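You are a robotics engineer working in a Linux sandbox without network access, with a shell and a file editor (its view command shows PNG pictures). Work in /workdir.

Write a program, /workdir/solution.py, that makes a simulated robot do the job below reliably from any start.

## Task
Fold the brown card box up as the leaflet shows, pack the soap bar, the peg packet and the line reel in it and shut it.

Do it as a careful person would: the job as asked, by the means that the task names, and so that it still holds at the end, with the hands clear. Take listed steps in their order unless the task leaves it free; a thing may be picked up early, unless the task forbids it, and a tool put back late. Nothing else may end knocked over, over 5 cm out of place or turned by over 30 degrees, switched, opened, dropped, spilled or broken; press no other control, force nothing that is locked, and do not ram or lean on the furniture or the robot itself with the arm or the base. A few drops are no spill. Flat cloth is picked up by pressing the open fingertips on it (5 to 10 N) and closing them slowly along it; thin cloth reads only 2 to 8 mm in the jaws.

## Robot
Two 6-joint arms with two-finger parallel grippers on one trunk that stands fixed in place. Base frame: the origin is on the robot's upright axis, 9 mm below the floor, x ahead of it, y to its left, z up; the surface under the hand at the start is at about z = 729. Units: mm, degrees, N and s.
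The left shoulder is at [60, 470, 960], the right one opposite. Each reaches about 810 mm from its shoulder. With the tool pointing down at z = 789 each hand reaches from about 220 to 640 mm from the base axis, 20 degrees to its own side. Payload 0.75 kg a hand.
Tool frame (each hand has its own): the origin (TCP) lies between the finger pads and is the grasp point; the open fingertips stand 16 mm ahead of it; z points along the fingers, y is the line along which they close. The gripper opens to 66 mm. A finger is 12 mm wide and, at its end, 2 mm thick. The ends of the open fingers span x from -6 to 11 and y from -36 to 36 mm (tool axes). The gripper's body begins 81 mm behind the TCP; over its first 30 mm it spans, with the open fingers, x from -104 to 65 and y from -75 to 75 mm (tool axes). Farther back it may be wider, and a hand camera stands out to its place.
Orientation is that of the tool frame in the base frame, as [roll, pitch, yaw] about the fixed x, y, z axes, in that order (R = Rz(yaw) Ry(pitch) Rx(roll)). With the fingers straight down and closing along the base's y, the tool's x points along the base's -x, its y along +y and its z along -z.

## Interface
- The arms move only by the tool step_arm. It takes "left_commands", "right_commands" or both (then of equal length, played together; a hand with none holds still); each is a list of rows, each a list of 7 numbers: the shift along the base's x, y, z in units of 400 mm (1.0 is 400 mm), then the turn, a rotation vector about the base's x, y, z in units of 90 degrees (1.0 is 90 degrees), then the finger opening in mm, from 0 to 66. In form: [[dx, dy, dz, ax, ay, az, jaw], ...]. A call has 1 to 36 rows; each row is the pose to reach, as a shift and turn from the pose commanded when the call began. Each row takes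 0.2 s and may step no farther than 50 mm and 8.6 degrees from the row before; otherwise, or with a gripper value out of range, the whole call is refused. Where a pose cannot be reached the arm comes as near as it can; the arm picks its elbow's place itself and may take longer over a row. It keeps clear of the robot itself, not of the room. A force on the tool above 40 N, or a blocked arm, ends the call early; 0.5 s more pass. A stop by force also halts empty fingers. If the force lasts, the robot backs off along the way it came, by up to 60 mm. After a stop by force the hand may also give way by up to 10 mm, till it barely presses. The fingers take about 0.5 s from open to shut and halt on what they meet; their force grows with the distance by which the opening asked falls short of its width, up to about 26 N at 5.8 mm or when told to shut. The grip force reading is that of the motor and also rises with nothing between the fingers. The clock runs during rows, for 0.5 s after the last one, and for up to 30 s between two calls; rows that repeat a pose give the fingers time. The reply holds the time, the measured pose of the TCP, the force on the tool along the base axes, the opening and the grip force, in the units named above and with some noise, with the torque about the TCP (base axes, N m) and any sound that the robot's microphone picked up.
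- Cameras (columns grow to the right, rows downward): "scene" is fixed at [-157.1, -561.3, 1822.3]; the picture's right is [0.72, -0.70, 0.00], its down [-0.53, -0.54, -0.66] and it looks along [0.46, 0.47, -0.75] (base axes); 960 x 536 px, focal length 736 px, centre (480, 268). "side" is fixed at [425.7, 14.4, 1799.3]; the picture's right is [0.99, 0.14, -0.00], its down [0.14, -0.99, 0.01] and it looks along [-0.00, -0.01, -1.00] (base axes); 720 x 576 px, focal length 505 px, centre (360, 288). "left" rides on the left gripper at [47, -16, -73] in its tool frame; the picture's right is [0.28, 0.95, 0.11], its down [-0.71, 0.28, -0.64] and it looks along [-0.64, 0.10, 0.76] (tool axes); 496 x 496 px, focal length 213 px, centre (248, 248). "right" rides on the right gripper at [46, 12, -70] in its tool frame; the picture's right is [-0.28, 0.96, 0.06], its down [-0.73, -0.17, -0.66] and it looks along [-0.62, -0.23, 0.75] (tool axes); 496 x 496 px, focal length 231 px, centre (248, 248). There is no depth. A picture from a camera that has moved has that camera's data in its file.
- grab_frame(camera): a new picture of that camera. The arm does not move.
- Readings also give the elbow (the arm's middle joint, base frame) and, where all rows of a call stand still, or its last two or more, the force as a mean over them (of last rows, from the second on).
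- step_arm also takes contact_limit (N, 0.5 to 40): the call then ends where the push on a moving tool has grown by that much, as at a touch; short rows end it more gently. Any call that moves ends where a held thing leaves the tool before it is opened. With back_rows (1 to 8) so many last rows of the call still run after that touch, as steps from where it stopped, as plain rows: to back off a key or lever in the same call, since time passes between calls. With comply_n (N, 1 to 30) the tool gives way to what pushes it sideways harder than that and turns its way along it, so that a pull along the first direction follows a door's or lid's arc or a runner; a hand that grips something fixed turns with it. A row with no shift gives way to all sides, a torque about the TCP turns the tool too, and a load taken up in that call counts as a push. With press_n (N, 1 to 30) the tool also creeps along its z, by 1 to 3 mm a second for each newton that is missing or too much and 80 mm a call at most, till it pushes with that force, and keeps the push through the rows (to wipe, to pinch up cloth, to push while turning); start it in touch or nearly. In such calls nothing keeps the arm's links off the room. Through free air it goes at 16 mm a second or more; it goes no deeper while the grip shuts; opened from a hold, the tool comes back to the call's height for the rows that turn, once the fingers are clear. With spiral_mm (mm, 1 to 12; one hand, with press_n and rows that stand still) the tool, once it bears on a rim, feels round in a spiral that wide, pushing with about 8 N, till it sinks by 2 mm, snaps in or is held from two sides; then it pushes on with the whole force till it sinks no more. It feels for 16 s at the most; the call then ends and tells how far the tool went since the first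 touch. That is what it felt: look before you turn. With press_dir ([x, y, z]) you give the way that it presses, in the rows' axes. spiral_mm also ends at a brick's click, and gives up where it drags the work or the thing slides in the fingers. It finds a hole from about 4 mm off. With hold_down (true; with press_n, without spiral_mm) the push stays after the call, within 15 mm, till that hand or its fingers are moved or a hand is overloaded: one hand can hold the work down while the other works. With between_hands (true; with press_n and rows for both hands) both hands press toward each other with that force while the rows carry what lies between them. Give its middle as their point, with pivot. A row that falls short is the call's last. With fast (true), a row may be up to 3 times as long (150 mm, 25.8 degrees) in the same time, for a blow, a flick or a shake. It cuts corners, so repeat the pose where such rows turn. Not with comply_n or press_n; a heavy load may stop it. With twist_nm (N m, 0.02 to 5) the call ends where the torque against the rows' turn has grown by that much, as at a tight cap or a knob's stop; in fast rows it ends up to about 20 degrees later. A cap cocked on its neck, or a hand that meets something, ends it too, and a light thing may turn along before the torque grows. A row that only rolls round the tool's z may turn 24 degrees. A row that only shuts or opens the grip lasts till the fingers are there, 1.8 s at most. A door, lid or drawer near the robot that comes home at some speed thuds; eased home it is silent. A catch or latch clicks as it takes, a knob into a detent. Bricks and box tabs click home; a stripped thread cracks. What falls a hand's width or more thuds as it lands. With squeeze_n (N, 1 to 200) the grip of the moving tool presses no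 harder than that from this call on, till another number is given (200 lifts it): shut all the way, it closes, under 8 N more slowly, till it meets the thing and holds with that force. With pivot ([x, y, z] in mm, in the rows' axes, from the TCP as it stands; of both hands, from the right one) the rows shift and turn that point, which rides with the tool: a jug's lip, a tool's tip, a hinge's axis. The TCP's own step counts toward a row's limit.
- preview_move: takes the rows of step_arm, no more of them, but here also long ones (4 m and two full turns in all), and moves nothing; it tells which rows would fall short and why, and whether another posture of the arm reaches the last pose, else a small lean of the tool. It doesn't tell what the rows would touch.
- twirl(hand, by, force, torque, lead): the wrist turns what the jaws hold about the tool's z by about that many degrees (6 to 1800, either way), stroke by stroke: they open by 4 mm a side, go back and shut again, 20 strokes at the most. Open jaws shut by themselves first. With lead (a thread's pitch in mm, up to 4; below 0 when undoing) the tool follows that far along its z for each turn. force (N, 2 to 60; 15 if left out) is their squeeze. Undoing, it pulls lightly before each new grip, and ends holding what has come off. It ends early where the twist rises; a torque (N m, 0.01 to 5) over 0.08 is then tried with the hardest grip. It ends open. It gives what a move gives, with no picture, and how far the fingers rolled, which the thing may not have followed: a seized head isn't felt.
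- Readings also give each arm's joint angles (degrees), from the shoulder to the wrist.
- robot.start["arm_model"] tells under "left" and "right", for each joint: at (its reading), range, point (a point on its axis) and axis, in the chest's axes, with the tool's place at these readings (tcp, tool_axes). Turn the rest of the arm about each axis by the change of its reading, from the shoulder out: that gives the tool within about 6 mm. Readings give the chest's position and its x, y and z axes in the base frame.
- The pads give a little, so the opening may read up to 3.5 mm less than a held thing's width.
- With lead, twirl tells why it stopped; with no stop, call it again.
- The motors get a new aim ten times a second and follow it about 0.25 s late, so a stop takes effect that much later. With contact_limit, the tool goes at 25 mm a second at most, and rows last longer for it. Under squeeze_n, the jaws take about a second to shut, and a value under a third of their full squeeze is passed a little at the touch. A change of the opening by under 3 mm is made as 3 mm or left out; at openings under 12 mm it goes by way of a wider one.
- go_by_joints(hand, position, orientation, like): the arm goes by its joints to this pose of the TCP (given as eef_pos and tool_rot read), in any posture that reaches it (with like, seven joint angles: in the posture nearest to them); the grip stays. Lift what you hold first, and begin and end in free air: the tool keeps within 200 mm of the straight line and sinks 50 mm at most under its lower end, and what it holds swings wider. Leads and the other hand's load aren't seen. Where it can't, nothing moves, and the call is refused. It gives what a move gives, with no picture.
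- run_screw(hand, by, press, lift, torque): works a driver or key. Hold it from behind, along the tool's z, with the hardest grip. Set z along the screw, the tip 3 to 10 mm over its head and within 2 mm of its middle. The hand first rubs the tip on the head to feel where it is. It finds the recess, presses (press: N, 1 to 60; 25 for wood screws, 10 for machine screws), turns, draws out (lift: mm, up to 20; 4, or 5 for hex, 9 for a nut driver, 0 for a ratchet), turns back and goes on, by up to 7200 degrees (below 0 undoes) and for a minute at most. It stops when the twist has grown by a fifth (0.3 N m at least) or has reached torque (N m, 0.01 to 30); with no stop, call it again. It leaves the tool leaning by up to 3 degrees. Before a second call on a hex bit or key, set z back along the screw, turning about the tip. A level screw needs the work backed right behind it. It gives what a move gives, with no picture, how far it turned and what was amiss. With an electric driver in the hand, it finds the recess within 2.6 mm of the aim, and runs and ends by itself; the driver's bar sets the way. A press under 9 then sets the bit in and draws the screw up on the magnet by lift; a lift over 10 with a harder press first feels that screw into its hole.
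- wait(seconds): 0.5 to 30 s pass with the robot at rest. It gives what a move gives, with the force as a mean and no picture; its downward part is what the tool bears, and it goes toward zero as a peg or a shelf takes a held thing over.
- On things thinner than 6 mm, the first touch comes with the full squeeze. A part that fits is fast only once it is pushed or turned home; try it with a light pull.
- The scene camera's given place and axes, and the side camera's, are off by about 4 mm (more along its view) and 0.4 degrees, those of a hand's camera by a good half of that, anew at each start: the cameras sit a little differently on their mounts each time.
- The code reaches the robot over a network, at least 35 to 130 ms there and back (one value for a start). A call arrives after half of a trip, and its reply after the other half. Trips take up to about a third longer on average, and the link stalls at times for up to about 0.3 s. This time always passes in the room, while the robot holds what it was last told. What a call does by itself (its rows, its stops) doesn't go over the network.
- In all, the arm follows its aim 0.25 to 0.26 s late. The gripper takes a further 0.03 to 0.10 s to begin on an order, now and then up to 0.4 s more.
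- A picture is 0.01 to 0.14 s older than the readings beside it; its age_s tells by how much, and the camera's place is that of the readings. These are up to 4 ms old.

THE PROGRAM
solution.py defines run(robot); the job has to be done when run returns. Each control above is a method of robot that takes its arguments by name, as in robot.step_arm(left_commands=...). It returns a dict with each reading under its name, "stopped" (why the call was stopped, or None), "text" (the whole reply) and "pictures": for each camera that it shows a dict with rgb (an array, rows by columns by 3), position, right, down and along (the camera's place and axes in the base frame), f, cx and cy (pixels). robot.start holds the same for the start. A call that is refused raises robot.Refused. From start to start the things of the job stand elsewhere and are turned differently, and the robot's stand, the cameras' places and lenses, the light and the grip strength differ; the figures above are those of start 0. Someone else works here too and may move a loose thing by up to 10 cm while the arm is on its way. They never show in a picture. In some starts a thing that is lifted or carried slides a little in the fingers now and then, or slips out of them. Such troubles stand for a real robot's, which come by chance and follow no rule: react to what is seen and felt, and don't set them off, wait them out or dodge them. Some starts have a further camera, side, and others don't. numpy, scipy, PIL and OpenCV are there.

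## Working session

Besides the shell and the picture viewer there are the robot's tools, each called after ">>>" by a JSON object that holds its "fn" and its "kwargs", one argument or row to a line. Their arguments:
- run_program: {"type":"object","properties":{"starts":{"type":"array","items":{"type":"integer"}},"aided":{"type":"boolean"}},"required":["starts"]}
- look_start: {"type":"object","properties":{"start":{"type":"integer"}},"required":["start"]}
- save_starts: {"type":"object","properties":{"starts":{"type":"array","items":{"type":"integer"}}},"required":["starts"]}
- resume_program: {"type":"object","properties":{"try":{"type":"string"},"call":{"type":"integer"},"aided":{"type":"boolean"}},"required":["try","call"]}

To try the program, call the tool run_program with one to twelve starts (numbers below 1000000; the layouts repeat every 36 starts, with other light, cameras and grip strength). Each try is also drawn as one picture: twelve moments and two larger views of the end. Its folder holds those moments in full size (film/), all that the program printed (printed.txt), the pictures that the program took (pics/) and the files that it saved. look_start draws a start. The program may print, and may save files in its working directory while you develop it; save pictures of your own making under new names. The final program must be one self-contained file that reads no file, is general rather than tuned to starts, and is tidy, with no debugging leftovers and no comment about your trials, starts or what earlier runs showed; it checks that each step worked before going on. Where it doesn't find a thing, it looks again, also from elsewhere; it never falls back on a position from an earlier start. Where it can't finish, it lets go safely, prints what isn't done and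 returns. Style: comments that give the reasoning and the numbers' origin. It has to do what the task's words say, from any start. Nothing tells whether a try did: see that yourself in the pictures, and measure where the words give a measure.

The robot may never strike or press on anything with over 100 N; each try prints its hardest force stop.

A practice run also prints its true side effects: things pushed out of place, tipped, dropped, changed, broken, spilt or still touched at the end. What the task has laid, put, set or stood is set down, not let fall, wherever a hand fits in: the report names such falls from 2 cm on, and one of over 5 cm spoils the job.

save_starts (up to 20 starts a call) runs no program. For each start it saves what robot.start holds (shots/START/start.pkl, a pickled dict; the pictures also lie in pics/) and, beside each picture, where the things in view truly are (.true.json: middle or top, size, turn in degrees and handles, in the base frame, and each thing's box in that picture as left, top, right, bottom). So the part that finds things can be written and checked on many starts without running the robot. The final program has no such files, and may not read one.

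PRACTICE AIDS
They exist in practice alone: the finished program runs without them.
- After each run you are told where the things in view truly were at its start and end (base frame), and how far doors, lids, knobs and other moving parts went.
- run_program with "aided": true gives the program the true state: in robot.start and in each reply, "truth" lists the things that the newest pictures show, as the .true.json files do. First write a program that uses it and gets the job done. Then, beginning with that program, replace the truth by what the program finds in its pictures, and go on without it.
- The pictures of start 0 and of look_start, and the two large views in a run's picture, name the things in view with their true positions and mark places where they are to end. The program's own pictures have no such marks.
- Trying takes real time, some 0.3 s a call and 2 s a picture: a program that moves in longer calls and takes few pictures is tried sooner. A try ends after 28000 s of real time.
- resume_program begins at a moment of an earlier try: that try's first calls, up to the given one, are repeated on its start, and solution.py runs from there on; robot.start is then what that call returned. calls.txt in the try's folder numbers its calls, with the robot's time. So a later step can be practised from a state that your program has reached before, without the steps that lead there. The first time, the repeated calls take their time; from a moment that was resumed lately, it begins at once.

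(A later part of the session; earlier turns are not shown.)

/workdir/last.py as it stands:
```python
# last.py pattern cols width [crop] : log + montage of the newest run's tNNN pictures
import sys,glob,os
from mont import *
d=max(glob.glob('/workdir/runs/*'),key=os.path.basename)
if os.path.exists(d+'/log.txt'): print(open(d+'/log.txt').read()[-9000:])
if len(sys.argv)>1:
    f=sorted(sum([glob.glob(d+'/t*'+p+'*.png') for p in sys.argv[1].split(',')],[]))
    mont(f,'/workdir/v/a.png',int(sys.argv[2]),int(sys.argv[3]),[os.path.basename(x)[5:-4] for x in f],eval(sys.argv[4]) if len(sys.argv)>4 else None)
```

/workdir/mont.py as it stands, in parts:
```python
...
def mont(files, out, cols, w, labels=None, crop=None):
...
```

```bash
cd /workdir && cat dev.py build.sh show.sh util.py; cat fake.py
```

```text
import pickle
np.set_printoptions(precision=1,suppress=True,linewidth=200)
def log(*a):
    with open('log.txt','a') as f: print(*a,file=f)
DOWN=np.diag([-1.,1,-1])
def draw(view,panels,place=None,s=2,col=(0,255,255),img=None):
    place=view.place if place is None else place
    im=cv2.resize(view.rgb,None,fx=s,fy=s,interpolation=cv2.INTER_CUBIC) if img is None else img
    e=Edges(view,place,panels,2)
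    for p,sc in zip(e.pixel,e.score): cv2.circle(im,tuple(int(round(a)) for a in (p+.5)*s-.5),1,col if sc[1:4].max()>.3 else (255,0,0),-1)
    return im
OFFS={18:{'left':[-0.09,0.0,-0.1,0.5,0.29,2.3],'right':[0.09,0.15,-0.38,-0.18,0.47,-1.19]}}
NAMES={'front wall':'front','wall top':'top','inner wall':'inner','back wall':'back','lid':'lid','lid flap':'flap','left side':('side',-1),'right side':('side',1),'left lid wing':('wing',-1),'right lid wing':('wing',1),
 'left front ear':('ear',-1,-1),'right front ear':('ear',1,-1),'left back ear':('ear',-1,1),'right back ear':('ear',1,1)}
def short(n): return n if isinstance(n,str) else n[0][0]+''.join('+' if k>0 else '-' for k in n[1:])
MID={'base':(0,0),'front':(0,-114.8),'top':(0,-143.6),'inner':(0,-172),'back':(0,114.7),'lid':(0,224.4)}
for s_ in (-1,1):
    MID['side',s_]=(122.1*s_,0); MID['ear',s_,-1]=(122.1*s_,-115.1); MID['ear',s_,1]=(122.1*s_,114.2)
def true_state(truth,A):
    C={}
    for t in truth:
        n=t['name'].replace('brown card box ','')
        if n in NAMES: A[NAMES[n]]=t['now']; C[NAMES[n]]=t['centre']
        if n=='brown card box': C['base']=t['centre']
    F=frames(A); ks=[k for k in C if k in MID and (CUT[k][0] in C or k=='base')]
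    if len(ks)<3: return None,C
    p=np.array([apply(F[k],[*MID[k],0]) for k in ks]); q=np.array([C[k] for k in ks])
    r=Rotation.align_vectors(q-q.mean(0),p-p.mean(0))[0].as_matrix()
    if r[2,2]>np.cos(np.radians(.8)): r=turn(Z,heading(r[:,0]))
    return pose(q.mean(0)-r@p.mean(0),r),C
def tr(robot,label,cams=('side','scene'),A={}):
    T=[]
    for c in cams:
        r=robot.grab_frame(camera=c); T+=r['truth']
        from PIL import Image
        tr.n=getattr(tr,'n',0)+1; Image.fromarray(r['pictures'][c]['rgb']).save(f't{tr.n:03d}_{c}_{label}.png')
    B,C=true_state(T,A)
    log(getattr(robot,'n','')-len(cams),label,None if B is None else f'{B[:3,3]} yaw {heading(B[:3,0]):.1f} tilt {np.degrees(np.arccos(min(1,B[2,2]))):.0f}',' '.join(f'{short(n)}={A[n]:.1f}'+'?'*(n not in C) for n in PANELS if n in A and abs(A[n])>.6))
    return B,dict(A)
def hand(p,toward,across,at=(3.5,0,16)):
    z=unit(toward); y=unit(np.asarray(across,float)-z*(z@across)); R=np.array([np.cross(y,z),y,z]).T
    return pose(np.asarray(p,float)-R@at,R)
class Dev(Folder):
    def note(s,*a): log('  #',*[short(k) if isinstance(k,tuple) and k in CUT else k for k in a])
    def feel(s,c=None,n=None):
        if c: return log('   ',st(s,c),ang(s,n) if n else '',s.hands.heard)
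        a=s.arm; log('   ',apply(inverse(s.box)@a.true(),[[3.5,-a.opening/2,16],[3.5,a.opening/2,16]]).ravel(),a.force,a.opening,s.hands.reply['left_grasp_force'],s.hands.heard)
    def look(s,label='',keep=False):
        B,A=tr(s.robot,label,('side','left','scene') if getattr(s,'three',0) else ('side',s.arm.hand),dict(getattr(s,'seen',s.angles))); s.seen=A
        if not keep: s.box,s.angles=(B if B is not None else s.box),A
class Tap:
    """robot wrapper: saves the program's state before each call, keyed by the last motion's time, for resume_program"""
    def __init__(s,robot): s.r=robot; s.start=robot.start; s.Refused=robot.Refused; s.J=None; s.last=None; s.n=0
    def save(s):
        if s.J is None or s.last is None or type(s.r).__name__=='Fake': return
        st=({h:dict(a.__dict__) for h,a in s.J.hands.arms.items()},{k:v for k,v in s.J.__dict__.items() if k not in ('robot','hands','arm','eyes') and not callable(v)},s.n,
            {k:v for k,v in s.J.eyes.__dict__.items() if k not in ('robot','hands')} if hasattr(s.J,'eyes') else {})
        pickle.dump(st,open(key(s.last),'wb'))
    def __getattr__(s,n):
        def f(**k):
            s.n+=1; r=getattr(s.r,n)(**k)
            if 'left_eef_pos' in r: s.last=r
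            return r
        return f
def key(r): return '/workdir/state/'+'_'.join(f'{a:.0f}' for a in [r['t'],*np.array(r['left_eef_pos'])/5])+'.pkl'
def dev(robot,i=18,cls=None):
    import glob
    robot=Tap(robot); J=(cls or Dev)(robot); robot.J=J
    if i in OFFS:
        for h in HANDS: J.hands.arms[h].error[:6]=OFFS[i][h]
    if robot.start['t']>1:
        me=np.array([robot.start['t'],*np.array(robot.start['left_eef_pos'])/5])
        f=min(glob.glob('/workdir/state/*'),key=lambda f:abs(np.array(f[15:-4].split('_'),float)-me)@[.2,1,1,1])
        arms,job,robot.n,eyes=pickle.load(open(f,'rb')); log('resumed',f[15:-4],me)
        for g in sorted(glob.glob('/workdir/runs/*/calls.txt'))[::-1]:
            k=[int(l.split()[0]) for l in open(g) if l.split()[1:4]==[f"{robot.start['t']:.1f}",'s','step_arm'] and abs(int(l.split()[0])-robot.n)<6]
            if k: robot.n=k[0]; break
        for h in HANDS: J.hands.arms[h].__dict__.update(arms[h])
        J.__dict__.update(job)
        if eyes: J.eyes.__dict__.update(eyes)
    play=J.hands.play
    def play2(*a,**k): r=play(*a,**k); robot.save(); return r
    J.hands.play=play2
    J.fake=type(robot.r).__name__=='Fake'
    return J

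def run(robot):
    try: main(robot)
    except Failed as e: log('FAILED',e)
def ang(J,n):
    a={}; true_state(J.robot.grab_frame(camera='left' if n!='front' else 'scene')['truth'],a); return a.get(n) if n not in('top','front','inner') else ' '.join(f'{a[k]:.0f}' if k in a else '?' for k in['front','top','inner']+[('side',-1),('side',1),('ear',-1,-1),('ear',1,-1)]*(n=='front'))
def st(J,c):
    A=J.arm; t=apply(inverse(c.frame)@A.true(),[[c.corner,s*c.flip*A.opening/2,16] for s in (-1,1)])
    return f"in {t[0,1]:.1f},{t[0,2]:.1f} out {t[1,1]:.1f},{t[1,2]:.1f} ({heading(t[1,1:]):.1f}) F {A.force} o {A.opening} g {J.hands.reply[A.hand+'_grasp_force']}"
#!/bin/bash
# build.sh [script]: library + (dev helpers + script) -> solution.py ; lib.py = library alone
cd /workdir; cat src/*.py > lib.py
if [ -n "$1" ]; then cat lib.py dev.py $1 > solution.py; else cp lib.py solution.py; fi
python3 -c "import ast;ast.parse(open('solution.py').read())"
python3 last.py | cut -c1-250 | sed -e 's/front=.*inner=[0-9.?]*//; s/e[-+][-+]=[0-9.?]* *//g; s/np.float64//g; s/array//g'; cat $(ls -d runs/* | tail -1)/printed.txt
import json,glob,pickle,numpy as np,cv2
from PIL import Image
def truth(i):
    T={}
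    for f in glob.glob(f'/workdir/shots/{i}/pics/*.true.json'):
        for t in json.load(open(f))['things']: T[t['name'].replace('brown card box ','')]=t
    return T
def start(i): return pickle.load(open(f'/workdir/shots/{i}/start.pkl','rb'))
def loadpic(f):
    f=f.replace('.png','')
    p=json.load(open(f+'.json'))
    for k in ('position','right','down','along'): p[k]=np.array(p[k])
    p['rgb']=np.array(Image.open(f+'.png').convert('RGB')); return p
def proj(p,X):
    d=X-p['position']; z=d@p['along']
    return np.stack([p['cx']+p['f']*(d@p['right'])/z,p['cy']+p['f']*(d@p['down'])/z],-1)
def boxframe(T):
    b=T['brown card box']; c=np.array(b['centre'])
    a=np.radians(b['yaw'])
    if 'left back ear' in T and 'right front ear' in T and 'left front ear' in T and 'right back ear' in T:
        v=np.array(T['left back ear']['centre'])+T['right back ear']['centre']-np.array(T['left front ear']['centre'])-T['right front ear']['centre']
        a=np.arctan2(-v[0],v[1])
    return c,np.array([[np.cos(a),-np.sin(a),0],[np.sin(a),np.cos(a),0],[0,0,1]])
def rect(p,c,R,s=2,ur=(-170,170),vr=(-230,380),z=1.5):
    v,u=np.meshgrid(np.arange(vr[1],vr[0],-1/s),np.arange(ur[1],ur[0],-1/s))
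    X=np.stack([u,v,np.full_like(u,z)],-1)@R.T+c
    q=(proj(p,X)-0.5).astype(np.float32)
    return cv2.remap(p['rgb'],q[...,0],q[...,1],cv2.INTER_CUBIC)
# kinematic stand-in: python3 fake.py START [START..]  (checks reach/syntax only)
import sys,os,runpy,pickle,json,glob,numpy as np,traceback
sys.path.insert(0,'/workdir'); import lib
from scipy.spatial.transform import Rotation
class Fake:
    class Refused(Exception): pass
    def __init__(s,i):
        s.start=pickle.load(open(f'/workdir/shots/{i}/start.pkl','rb')); T={}
        for f in sorted(glob.glob(f'/workdir/shots/{i}/pics/*.true.json'))[::-1]:
            for t in json.load(open(f))['things']: T[t['name']]=t
        s.start['truth']=list(T.values()); s.r=dict(s.start); s.a={h:lib.Arm(s.start,h) for h in lib.HANDS}; s.n=0
    def step_arm(s,**k):
        s.r=dict(s.r); s.n+=1
        for h,a in s.a.items():
            rows=k.get(h+'_commands')
            if not rows: continue
            assert len(rows)<=36
            d=np.diff(np.array([[0]*7]+rows),axis=0)
            assert np.linalg.norm(d[:,:3],axis=1).max()*400<=50 and np.linalg.norm(d[:,3:6],axis=1).max()*90<=14
            c=a.command
            for r in rows:
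                a.command=lib.pose(c[:3,3]+400*np.array(r[:3]),lib.rot(np.array(r[3:6])*np.pi/2)@c[:3,:3])
                q,m=a.solve(a.command,a.q); q=q+lib.SAG*a.loads(q); b=a.band(q); a.q=np.clip(a.q,q-b,q+b)
            T=a.chain(a.q)[0]
            s.r.update({h+'_eef_pos':T[:3,3],h+'_tool_rot':Rotation.from_matrix(T[:3,:3]).as_euler('xyz',degrees=True),h+'_joint angles':np.insert(a.q,2,0),h+'_finger_gap':r[6]})
        s.r['t']+=.2*len(k.get('left_commands') or k['right_commands'])+.6
        return s.r
    def wait(s,**k): return s.r
    def preview_move(s,**k): return {"text":""}
    def grab_frame(s,camera): return {'pictures':{camera:s.start['pictures'][camera]},'truth':s.start['truth']}
os.makedirs('/tmp/fk',exist_ok=True); os.chdir('/tmp/fk')
for i in sys.argv[1:]:
    open('log.txt','w'); r=Fake(i)
    try: runpy.run_path('/workdir/solution.py')['run'](r); print(i,'ok',r.n,round(r.r['t']))
    except Exception: print(i,traceback.format_exc()[-700:])
```

```bash
cd /workdir && cat an4.py an6.py x/cal.py; for f in h1 h2 h4 h5 h12; do echo "--- $f"; cat x/$f.py; done; cat last.py pk.py mont.py
```

```text
exec(open('lib.py').read()); exec(open('dev.py').read())
from mont import *
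import time,util
OUT=[];ims=[]
for i in (18,26):
    s,fixed,data=pickle.load(open(f'runs/009_start{i}/data.pkl','rb'))
    c,R=util.boxframe(util.truth(i)); P=panel_poses(pose(c,R),{})
    for k,(h,T,r,fr) in enumerate(data):
        a=Arm(s,h); a.read(r); v=View(fr['pictures'][h]); t=time.time()
        tcp=a.reading[:3,3]; w=apply(a.reading,[0,0,-100])
        x,C,sup=align([v],lambda x:([nudge(v.given,x,w)],P),[7,7,7,3,3,3])
        v.place=nudge(v.given,x,w); Tt=nudge(a.reading,x,w)
        if k%6==0: print(i,h,Tt[:3,3]-tcp,x[3:],np.sqrt(np.diag(C)),round(sup,2),round(time.time()-t,2))
        OUT.append((i,h,a.q,Tt,C,sup,w,v.place,k))
        if k%20==7: ims.append(Image.fromarray(draw(v,P)))
pickle.dump(OUT,open('cal.pkl','wb')); print(np.sort([o[5] for o in OUT])[::6].round(2).tolist())
mont(ims,'v/a.png',3,660,crop=(0,0,992,700))
exec(open('lib.py').read()); exec(open('dev.py').read())
np.set_printoptions(precision=2)
O=pickle.load(open('cal.pkl','rb'))
for i in (18,26):
  s,fixed,data=pickle.load(open(f'runs/009_start{i}/data.pkl','rb'))
  for h in HANDS:
    a=Arm(s,h); rows=[]; qp=a.q
    for o in O:
        if o[:2]!=(i,h): continue
        q=o[2]; a.read(data[o[8]][2]); t,ax,pt=a.chain(q); w=o[6]; R=t[:3,:3]
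        Jm=np.c_[np.cross(ax,w-pt)/57.3,ax].T; cam=apply(t,[47,0,-72])
        Cm=np.block([[R,np.cross(R.T,w-cam).T/57.3],[0*R,R]])
        Bm=np.block([[np.eye(3),np.cross(Z,w-[400,50,0])[:,None]/57.3],[np.zeros((3,3)),Z[:,None]]])
        y=np.r_[apply(o[3],[0,0,-100])-w,np.degrees(gap(a.reading,o[3])[1])]
        g=a.loads(q); tip=np.block([[np.eye(3),np.cross(np.eye(3),t[:3,3]-w).T/57.3],[0*R,np.eye(3)]])
        W=np.linalg.cholesky(np.linalg.inv(o[4]+np.diag([.3,.3,.3,.1,.1,.1])**2)).T
        rows.append(dict(y=y,W=W,tip=tip,off=Jm*2,cam=Cm*[2,2,2,.25,.25,.25],box=Bm*[.4,.4,.4,.1],load=Jm*g*[1,.1,.1,2,2,5],sign=Jm*np.tanh(g/[1,1,1,.05,.05,.02])*.5,dir=Jm*np.sign(q-qp)*.5)); qp=q
    for keys in (['off','cam','box'],['off','cam','box','load'],['off','cam','box','load','sign','dir']):
        A=np.array([np.concatenate([r[k] for k in keys],1) for r in rows]); W=np.array([r['W'] for r in rows]); y=np.array([r['y'] for r in rows]); wt=np.ones(len(y))
        for it in range(8):
            M=(W@A*wt[:,None,None]).reshape(-1,A.shape[2]); b=(np.einsum('nij,nj->ni',W,y)*wt[:,None]).ravel()
            x=np.linalg.solve(M.T@M+np.eye(M.shape[1]),M.T@b); e=y-A@x; chi=(np.einsum('nij,nj->ni',W,e)**2).sum(1); wt=1/np.sqrt(1+chi/20)
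        e=np.einsum('nij,nj->ni',np.array([r['tip'] for r in rows]),e)
        print(i,h,len(keys),'chi',np.median(chi).round(1),1.48*np.median(abs(e),0))
    print('   off',x[:6]*2,'cam',x[6:12]*[2,2,2,.25,.25,.25],'\n   load',x[16:22]*[1,.1,.1,2,2,5],'sign',x[22:28]*.5,'dir',x[28:]*.5)
def run(robot):
    H=Hands(robot); s=robot.start
    t=s['truth'][0]; B=pose(t['centre'],turn(Z,t['yaw']))
    rng=np.random.default_rng(1); data=[]
    park={'left':pose([330,520,1000],turn(Z,10)@DOWN),'right':pose([330,-520,1000],turn(Z,-10)@DOWN)}
    H.move(left=(park['left'],0),right=(park['right'],0))
    fixed={c:robot.grab_frame(camera=c)['pictures'][c] for c in ('scene','side')}
    for h in HANDS:
        a=H.arms[h]; k=0
        while k<30:
            p=B[:3,3]+[rng.uniform(-90,90),rng.uniform(-200,100),rng.uniform(50,140)]
            az=heading(p-a.shoulder); sp=rng.uniform(-150,150)
            R=turn(Z,az)@turn(Y,rng.uniform(-40,35))@turn(X,rng.uniform(-35,35))@turn(Z,sp)@DOWN
            T=pose(p,R)
            c=apply(T,[47,0,-73]); d=R@unit([-.4,0,.9]); g=c+d*(B[2,3]-c[2])/d[2]
            if d[2]>-.55 or np.linalg.norm(g-B[:3,3]+[0,70,0])>130: continue
            if np.linalg.norm(gap(a.command,T)[1])>2.2 or (p-200*R[:,2])[0]<290 or (p-200*R[:,2])[0]>560: continue
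            q,e=a.solve(T,a.q)
            if e>.1 or abs(q[5])>160 or q[4]<20 or q[2]<35 or abs(q[3])>90: continue
            if H.move(**{h:T}): log('stop',H.reply['stopped']); break
            k+=1
            e1=gap(T,a.true())[0]
            if k%2: H.move(**{h:T})
            log(h,e1,gap(T,a.true())[0],a.lead,a.loads(a.q)[1].round(1))
            data.append((h,T,H.reply,robot.grab_frame(camera=h)))
        H.move(**{h:park[h]})
    pickle.dump((s,fixed,data),open('data.pkl','wb'))
--- h1
def main(robot):
    J=dev(robot); J.look('begin')
    if J.fake:
        J.box=pose([330,80,720]); J.look=lambda *a,**k:0; J.angles={('side',1):89,('side',-1):89,'front':50,'top':75,**{('ear',s,e):85 for s in (1,-1) for e in (1,-1)}}
    elif J.box[1,3]>120: J.shift(1,pose([330,80,J.box[2,3]]))
    front=J.angle('front')
    down=J.hold_down((0,110)); J.arm=J.hands.right
    def two(c,a,b,jaw=None):
        a,b=np.array(a,float),np.array(b,float)
        return c.hand(a,heading(b-a),np.linalg.norm(b-a),-1,jaw)
    push=lambda c,wall,away=0: c.hand(polar(36,wall,CARD/2)+[away,0],-40,66,1)
    def arc(c,slope,r,lean):
        a=np.array([-6.8,50.5])+polar(r,slope,CARD/2)
        return two(c,a,[1.5,a[1]+(1.5-a[0])*np.tan(np.radians(lean))])
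    A=((165,36,-32),(180,38,-22),(195,40,-14),(210,42,-7),(225,42,-2),(238,43,2),(247,43,4))
    c=J.crease('front',lambda c:[push(c,front),push(c,89)]+[arc(c,*a) for a in A])
    J.travel(lifted(push(c,front,30),35)); J.move([push(c,front,6)])
    J.move([push(c,w) for w in np.linspace(front,89,8)],20,True); J.feel(c,'front')
    for a in A: J.move([arc(c,*a)],5,True); J.feel(c,'front')
    J.hands.left.push=0*Z; J.hands.move(left=lifted(down,100))
    J.look('astride',keep=True)
    for sq in (8,14,20,200):
        J.move([(arc(c,*A[-1])[0],0)]*5,5,True,squeeze_n=sq); J.feel(c,'front'); log(J.hands.reply['text'][-150:] if 'lick' in J.hands.reply['text'] else '')
    J.look('squeezed',keep=True)
    J.move([(arc(c,*A[-1])[0],14)]*4,5,True); J.feel(c,'front')
    J.move([(arc(c,*A[-1])[0],66)]*2+[c.hand([-4,90],0,66)]); J.look('free')
--- h2
def main(robot):
    J=dev(robot); J.arm=J.hands.right; J.look('begin')
    g=lambda c,jaw,z=10: c.hand([-4,z],3,0,0,jaw)
    c=J.crease('front',lambda c:[g(c,0)])
    J.travel(g(c,40,70)); J.move([g(c,40)]); J.feel(c,'front')
    for k in range(4):
        J.move([g(c,0)]*4,5,True); J.feel(c,'front'); log(J.hands.reply['text'][-200:] if 'lick' in J.hands.reply['text'] else '')
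    J.look('squeezed',keep=True)
    J.move([g(c,16)]*4,5,True); J.feel(c,'front')
    J.move([g(c,66)]*2+[g(c,66,90)]);  J.feel(c,'front'); J.look('free')
--- h4
def main(robot):
    J=dev(robot); J.arm=J.hands.right; J.look('begin')
    g=lambda c,jaw,z=12: c.hand([-4,z],2,0,0,jaw)
    c=J.crease('front',lambda c:[g(c,0)])
    J.travel(g(c,40,70)); J.move([g(c,40)]); J.feel(c,'front')
    for sq in (200,10,6,6,3,3):
        J.move([g(c,0)]*8,5,True,squeeze_n=sq); J.feel(c,'front'); log(sq,J.hands.reply['text'][-200:] if 'lick' in J.hands.reply['text'] else '')
    J.look('squeezed',keep=True)
    J.move([g(c,66)]*3+[g(c,66,90)]);  J.feel(c,'front'); J.look('free')
--- h5
def main(robot):
    J=dev(robot); J.arm=J.hands.right; J.look('begin')
    g=lambda c,z: c.hand([-5,z],0,0,0,0)
    c=J.crease('front',lambda c:[g(c,54)])
    J.travel(g(c,62)); J.settle(g(c,60)); J.move([g(c,53)],3,True); J.feel(c,'front')
    for f in (6,14):
        J.arm.push=-f*Z
        J.move([g(c,52)]*4,5,True); J.feel(c,'front')
    J.arm.push=0*Z
    J.move([g(c,90)]);  J.feel(c,'front')
    J.travel((pose([300,-250,900],DOWN),66))
    J.arm=J.hands.left
    J.shift(1,pose([400,195,J.box[2,3]]))
    J.fold(('wing',-1),42.9,150,70,15)
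    J.fold(('wing',1),42.9,150,70,15)
    J.fold('flap',42.4,160,70,0)
--- h12
def main(robot):
    J=dev(robot); J.look('begin')
    if J.fake:
        J.box=pose([320,150,720]); J.angles={('side',1):90,('side',-1):90,'front':90,'top':90,'inner':90,'back':30,'lid':0,'flap':63,('wing',1):95,('wing',-1):95,**{('ear',s,e):85 for s in (1,-1) for e in (1,-1)}}; J.look=lambda *a,**k:0
        J.shut(); return
    if J.angle('back')<5:
        J.fold(('wing',-1),42.9,165,92,15); J.fold(('wing',1),42.9,165,92,15); J.fold('flap',42.4,118,58); J.back_wall()
        J.shift(pose([330,10,J.box[2,3]]))
        J.travel((pose([330,330,950],DOWN),0))
        J.arm=J.hands.right
        for c,yaw,w,slot in (((319,-212),91,51,(-42,37)),((422,-238),138,39,(42,-15)),((489,-291),90,55,(-42,-37))):
            g=lambda p,yaw,jaw,up=0:(pose([p[0],p[1],p[2]+up],turn(Z,yaw)@DOWN),jaw)
            p=[*c,744]
            for _ in range(2):
                J.travel(g(p,yaw,66,50)); J.move([g(p,yaw,66,12)]); J.move([g(p,yaw,66)]); J.move([g(p,yaw,w+5)]); J.move([g(p,yaw,0)]*4,squeeze_n=12); J.move([g(p,yaw,0,80)],squeeze_n=12); J.feel()
                if J.arm.opening>20: break
            p=apply(J.box,[*slot,24])
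            J.move([g(p,90,0,80)],25,squeeze_n=12); J.move([g(p,90,0)],squeeze_n=12); J.move([g(p,90,w+6)]*3+[g(p,90,w+6,80)])
        J.travel((pose([300,-250,900],DOWN),66))
        J.arm=J.hands.left; J.look('packed')
    J.three=1
    J.shut()
# last.py pattern cols width [crop] : log + montage of the newest run's tNNN pictures
import sys,glob,os
from mont import *
d=max(glob.glob('/workdir/runs/*'),key=os.path.basename)
if os.path.exists(d+'/log.txt'): print(open(d+'/log.txt').read()[-9000:])
if len(sys.argv)>1:
    f=sorted(sum([glob.glob(d+'/t*'+p+'*.png') for p in sys.argv[1].split(',')],[]))
    mont(f,'/workdir/v/a.png',int(sys.argv[2]),int(sys.argv[3]),[os.path.basename(x)[5:-4] for x in f],eval(sys.argv[4]) if len(sys.argv)>4 else None)
from mont import *
import glob,sys,os
d=max(glob.glob('/workdir/runs/*'),key=os.path.basename)
f=sorted(glob.glob(d+'/t0*'))
pick=lambda c:[[x for x in f if c in x and sys.argv[1] in x][i] for i in eval(sys.argv[2])]
ims=[Image.open(x).crop((220,100,620,500)) for x in pick('_side_')]+[Image.open(x).crop((200,100,600,500)) for x in pick('_scene_')]+[Image.open(x) for x in pick('_left_')]
mont(ims,'v/a.png',len(ims)//3,int(sys.argv[3]))
import sys
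from PIL import Image, ImageDraw
def mont(files, out, cols, w, labels=None, crop=None):
    ims=[]
    for i,f in enumerate(files):
        im=Image.open(f).convert('RGB') if isinstance(f,str) else f
        if crop: im=im.crop(crop)
        im=im.resize((w,int(im.height*w/im.width)),Image.LANCZOS)
        if labels: ImageDraw.Draw(im).text((3,3),str(labels[i]),fill=(255,255,0))
        ims.append(im)
    h=max(i.height for i in ims); rows=(len(ims)+cols-1)//cols
    M=Image.new('RGB',(w*cols,h*rows))
    for i,im in enumerate(ims): M.paste(im,((i%cols)*w,(i//cols)*h))
    M.save(out)
```

View /workdir/start0/pics/000_scene.png

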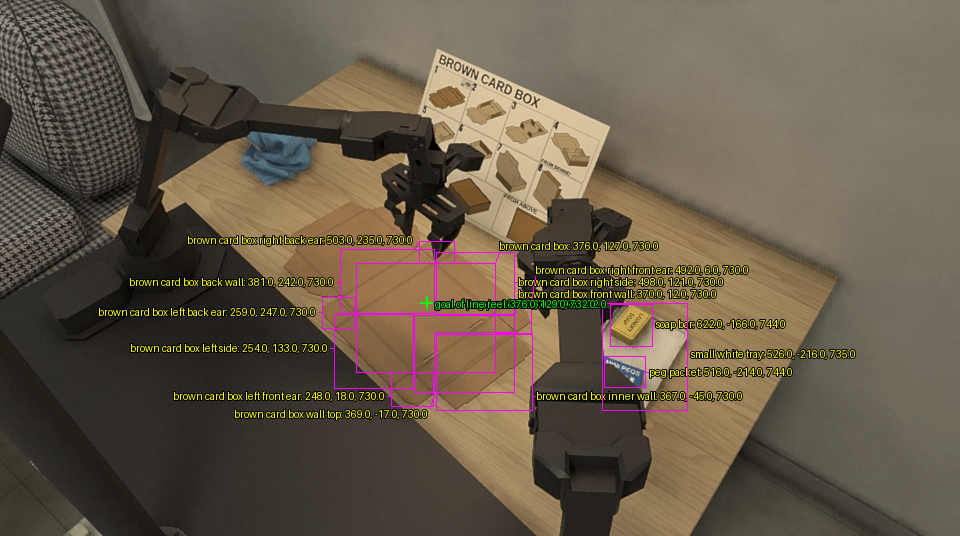

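```bash
cd /workdir && python3 -c "
from mont import mont
mont([f'shots/{i}/pics/000_{c}.png' for i in (1,7,30) for c in ('scene','side','left','right')],'v/a.png',4,480)"; ls shots/1/pics; cat shots/1/pics/000_scene.true.json | head -c 3000
```

```text
000_left.json
000_left.png
000_left.true.json
000_right.json
000_right.png
000_right.true.json
000_scene.json
000_scene.png
000_scene.true.json
000_side.json
000_side.png
000_side.true.json
{"time_s": 0.0, "things": [{"name": "brown card box", "centre": [383.0, 274.0, 712.0], "size": [193.0, 178.0, 3.0], "yaw": 31.0, "tilt": 0, "foot_top_z": [710.0, 713.0], "box": [437, 270, 545, 348]}, {"name": "soap bar", "centre": [397.0, -5.0, 725.0], "size": [82.0, 51.0, 21.0], "yaw": 52.0, "tilt": 0, "foot_top_z": [714.0, 736.0], "box": [513, 203, 554, 231]}, {"name": "brown card box inside", "top": [383.0, 276.0, 713.0], "size": [166.0, 141.0], "yaw": 31.0}, {"name": "peg packet", "centre": [440.0, -62.0, 726.0], "size": [89.0, 44.0, 22.0], "yaw": 53.0, "tilt": 0, "foot_top_z": [714.0, 737.0], "box": [505, 185, 546, 212]}, {"name": "line reel", "centre": [451.0, -174.0, 726.0], "size": [57.0, 57.0, 24.0], "yaw": -112.0, "tilt": 0, "foot_top_z": [714.0, 738.0], "box": [526, 163, 549, 183]}, {"name": "brown card box right side", "centre": [489.0, 337.0, 712.0], "moves": "turns", "axis": [0.51, -0.86, 0.0], "pivot": [466.0, 324.0, 712.0], "now": -0.0, "shut_open": [90.0, 0.0], "box": [413, 278, 441, 349]}, {"name": "brown card box right back ear", "centre": [430.0, 435.0, 712.0], "handles": [[415.0, 452.0, 712.0]], "moves": "turns", "axis": [0.86, 0.51, 0.0], "pivot": [445.0, 411.0, 712.0], "now": 0.0, "shut_open": [90.0, 0.0], "box": [414, 346, 440, 375]}, {"name": "small white tray", "centre": [430.0, -88.0, 717.0], "size": [144.0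, 282.0, 13.0], "yaw": -158.0, "tilt": 0, "foot_top_z": [710.0, 723.0], "box": [502, 161, 565, 237]}, {"name": "brown card box left front ear", "centre": [337.0, 113.0, 712.0], "handles": [[358.0, 99.0, 712.0]], "moves": "turns", "axis": [-0.86, -0.51, 0.0], "pivot": [322.0, 138.0, 712.0], "now": -0.0, "shut_open": [90.0, 0.0], "box": [526, 251, 552, 271]}, {"name": "brown card box back wall", "centre": [325.0, 373.0, 712.0], "moves": "turns", "axis": [0.86, 0.51, 0.0], "pivot": [338.0, 351.0, 712.0], "now": -0.0, "shut_open": [90.0, 0.0], "box": [441, 339, 550, 372]}, {"name": "brown card box right front ear", "centre": [547.0, 238.0, 712.0], "handles": [[555.0, 216.0, 712.0]], "moves": "turns", "axis": [-0.86, -0.51, 0.0], "pivot": [533.0, 264.0, 712.0], "now": -0.0, "shut_open": [90.0, 0.0], "box": [414, 258, 436, 279]}, {"name": "card box leaflet", "centre": [718.0, 343.0, 843.0], "size": [420.0, 193.0, 265.0], "yaw": -82.0, "tilt": 0, "foot_top_z": [710.0, 976.0], "box": [181, 108, 408, 371]}, {"name": "brown card box front wall", "centre": [442.0, 176.0, 712.0], "moves": "turns", "axis": [-0.86, -0.51, 0.0], "pivot": [429.0, 198.0, 712.0], "now": -0.0, "shut_open": [90.0, 0.0], "box": [436, 253, 530, 277]}, {"name": "brown card box right lid wing", "centre": [363.0, 527.0, 712.0], "handles": [[370.0, 545.0, 712.0]], "moves": "turns", "axis": [0.51, -0.86, 0.0], "pivot": [348.0, 514.0, 712.0], "now": 0.0, "shut_open": [90.0, 0.0], "box": [420, 374, 449, 461]}, {"name": "brown card box wall top", "centre": [457.0, 151.0, 712.0], "moves": "turns", "axis": [-0.86, -0.51, 0.0], "pivot": [455.0, 154.0, 712.0], "now": 
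```

View /workdir/v/a.png

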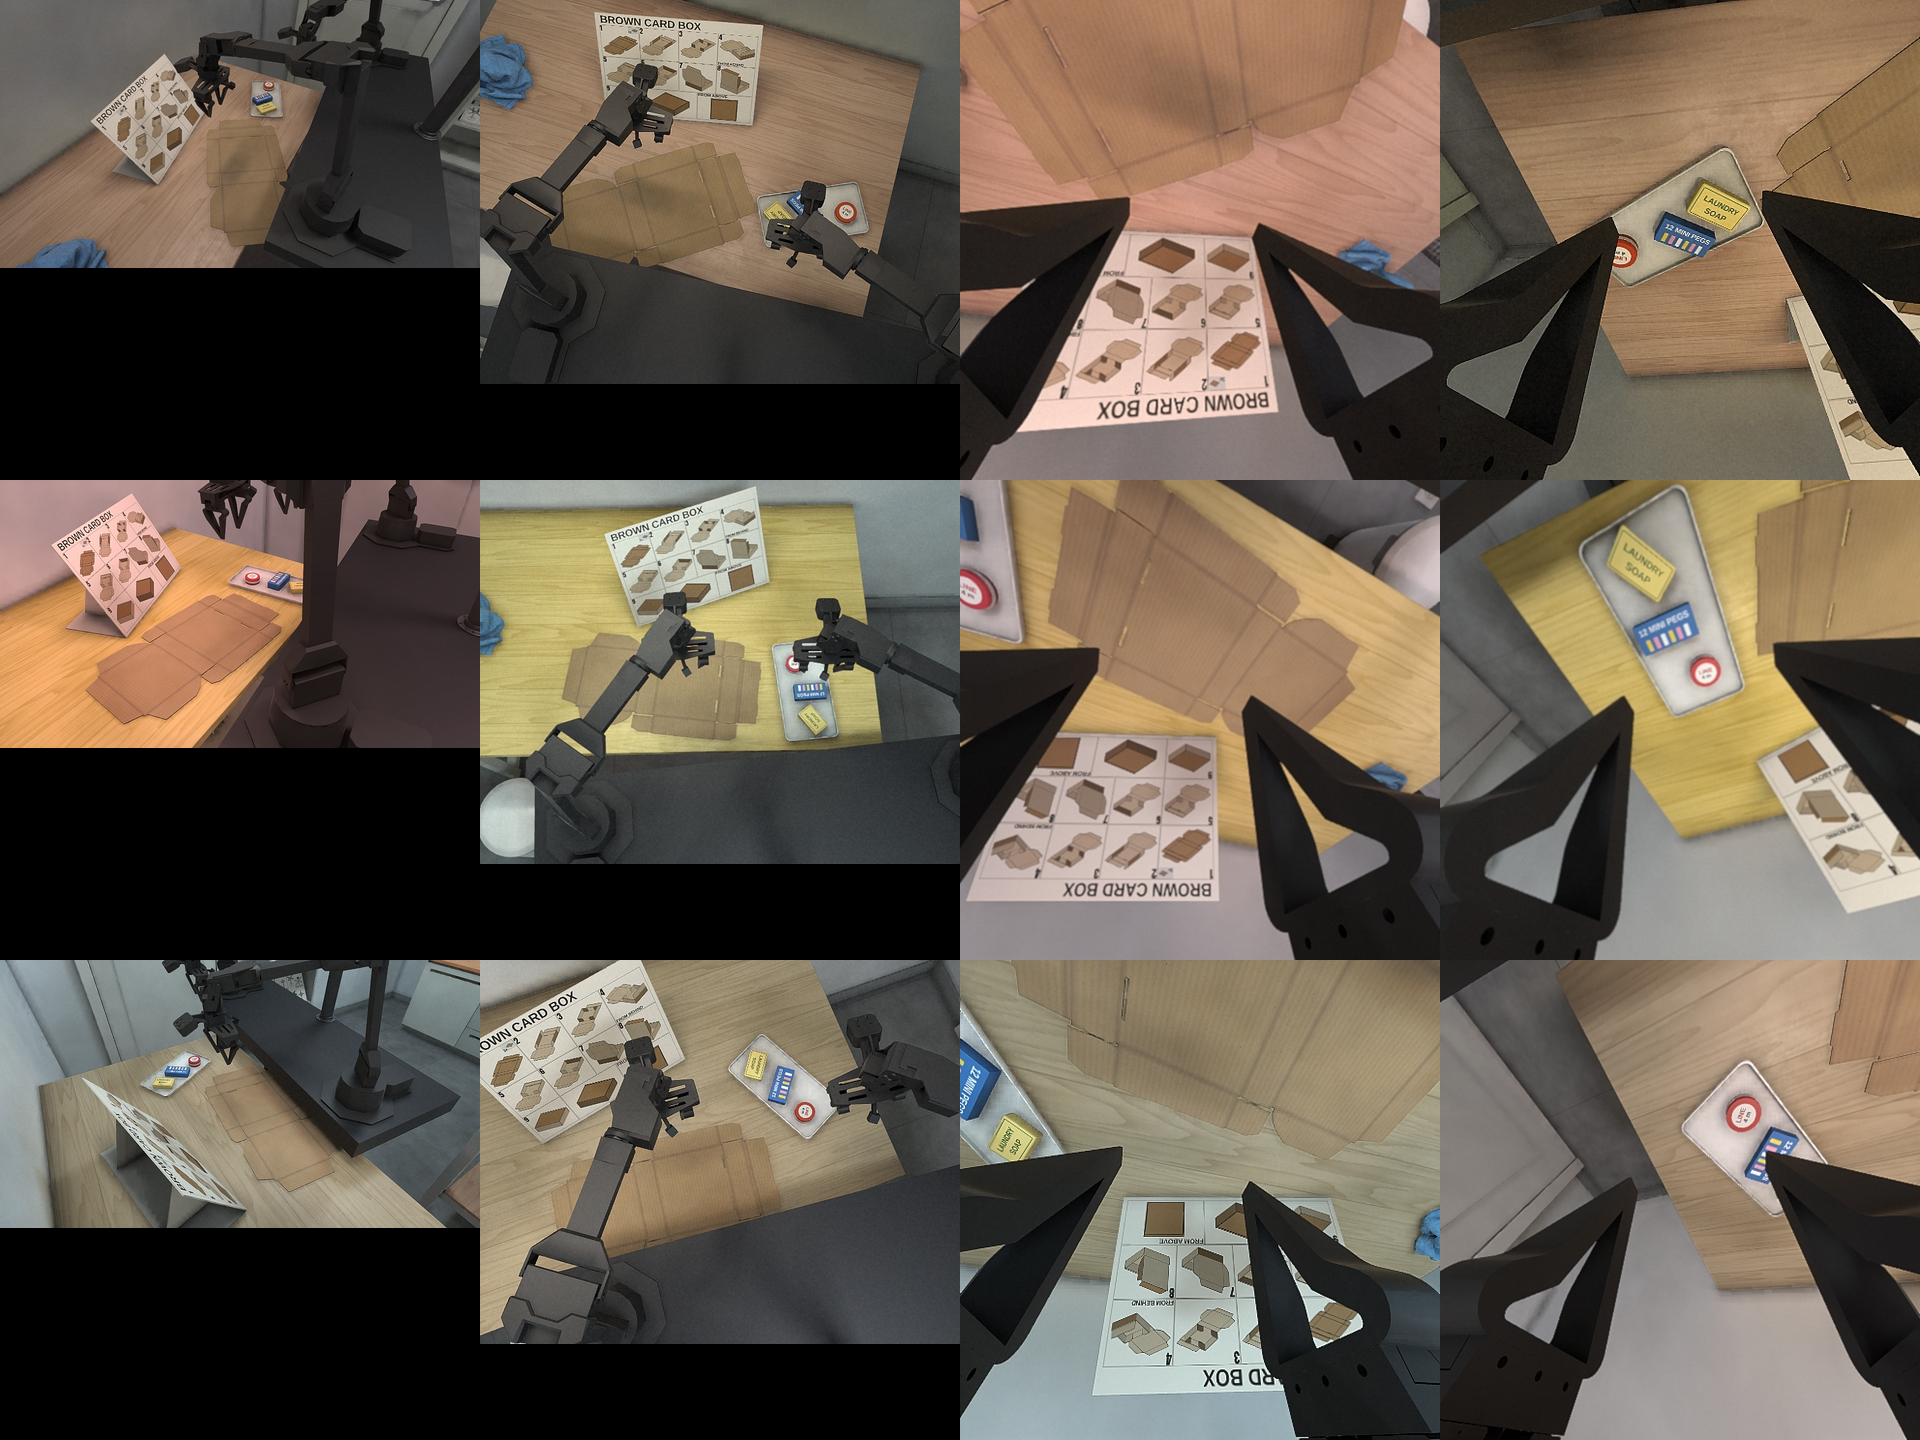

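```bash
cd /workdir && python3 -c "
from mont import mont
I=list(range(36))+[100,101,102,5000,77777,900001]
mont([f'shots/{i}/pics/000_side.png' for i in I],'v/a.png',7,280,I)"
```

```text
(no output)
```

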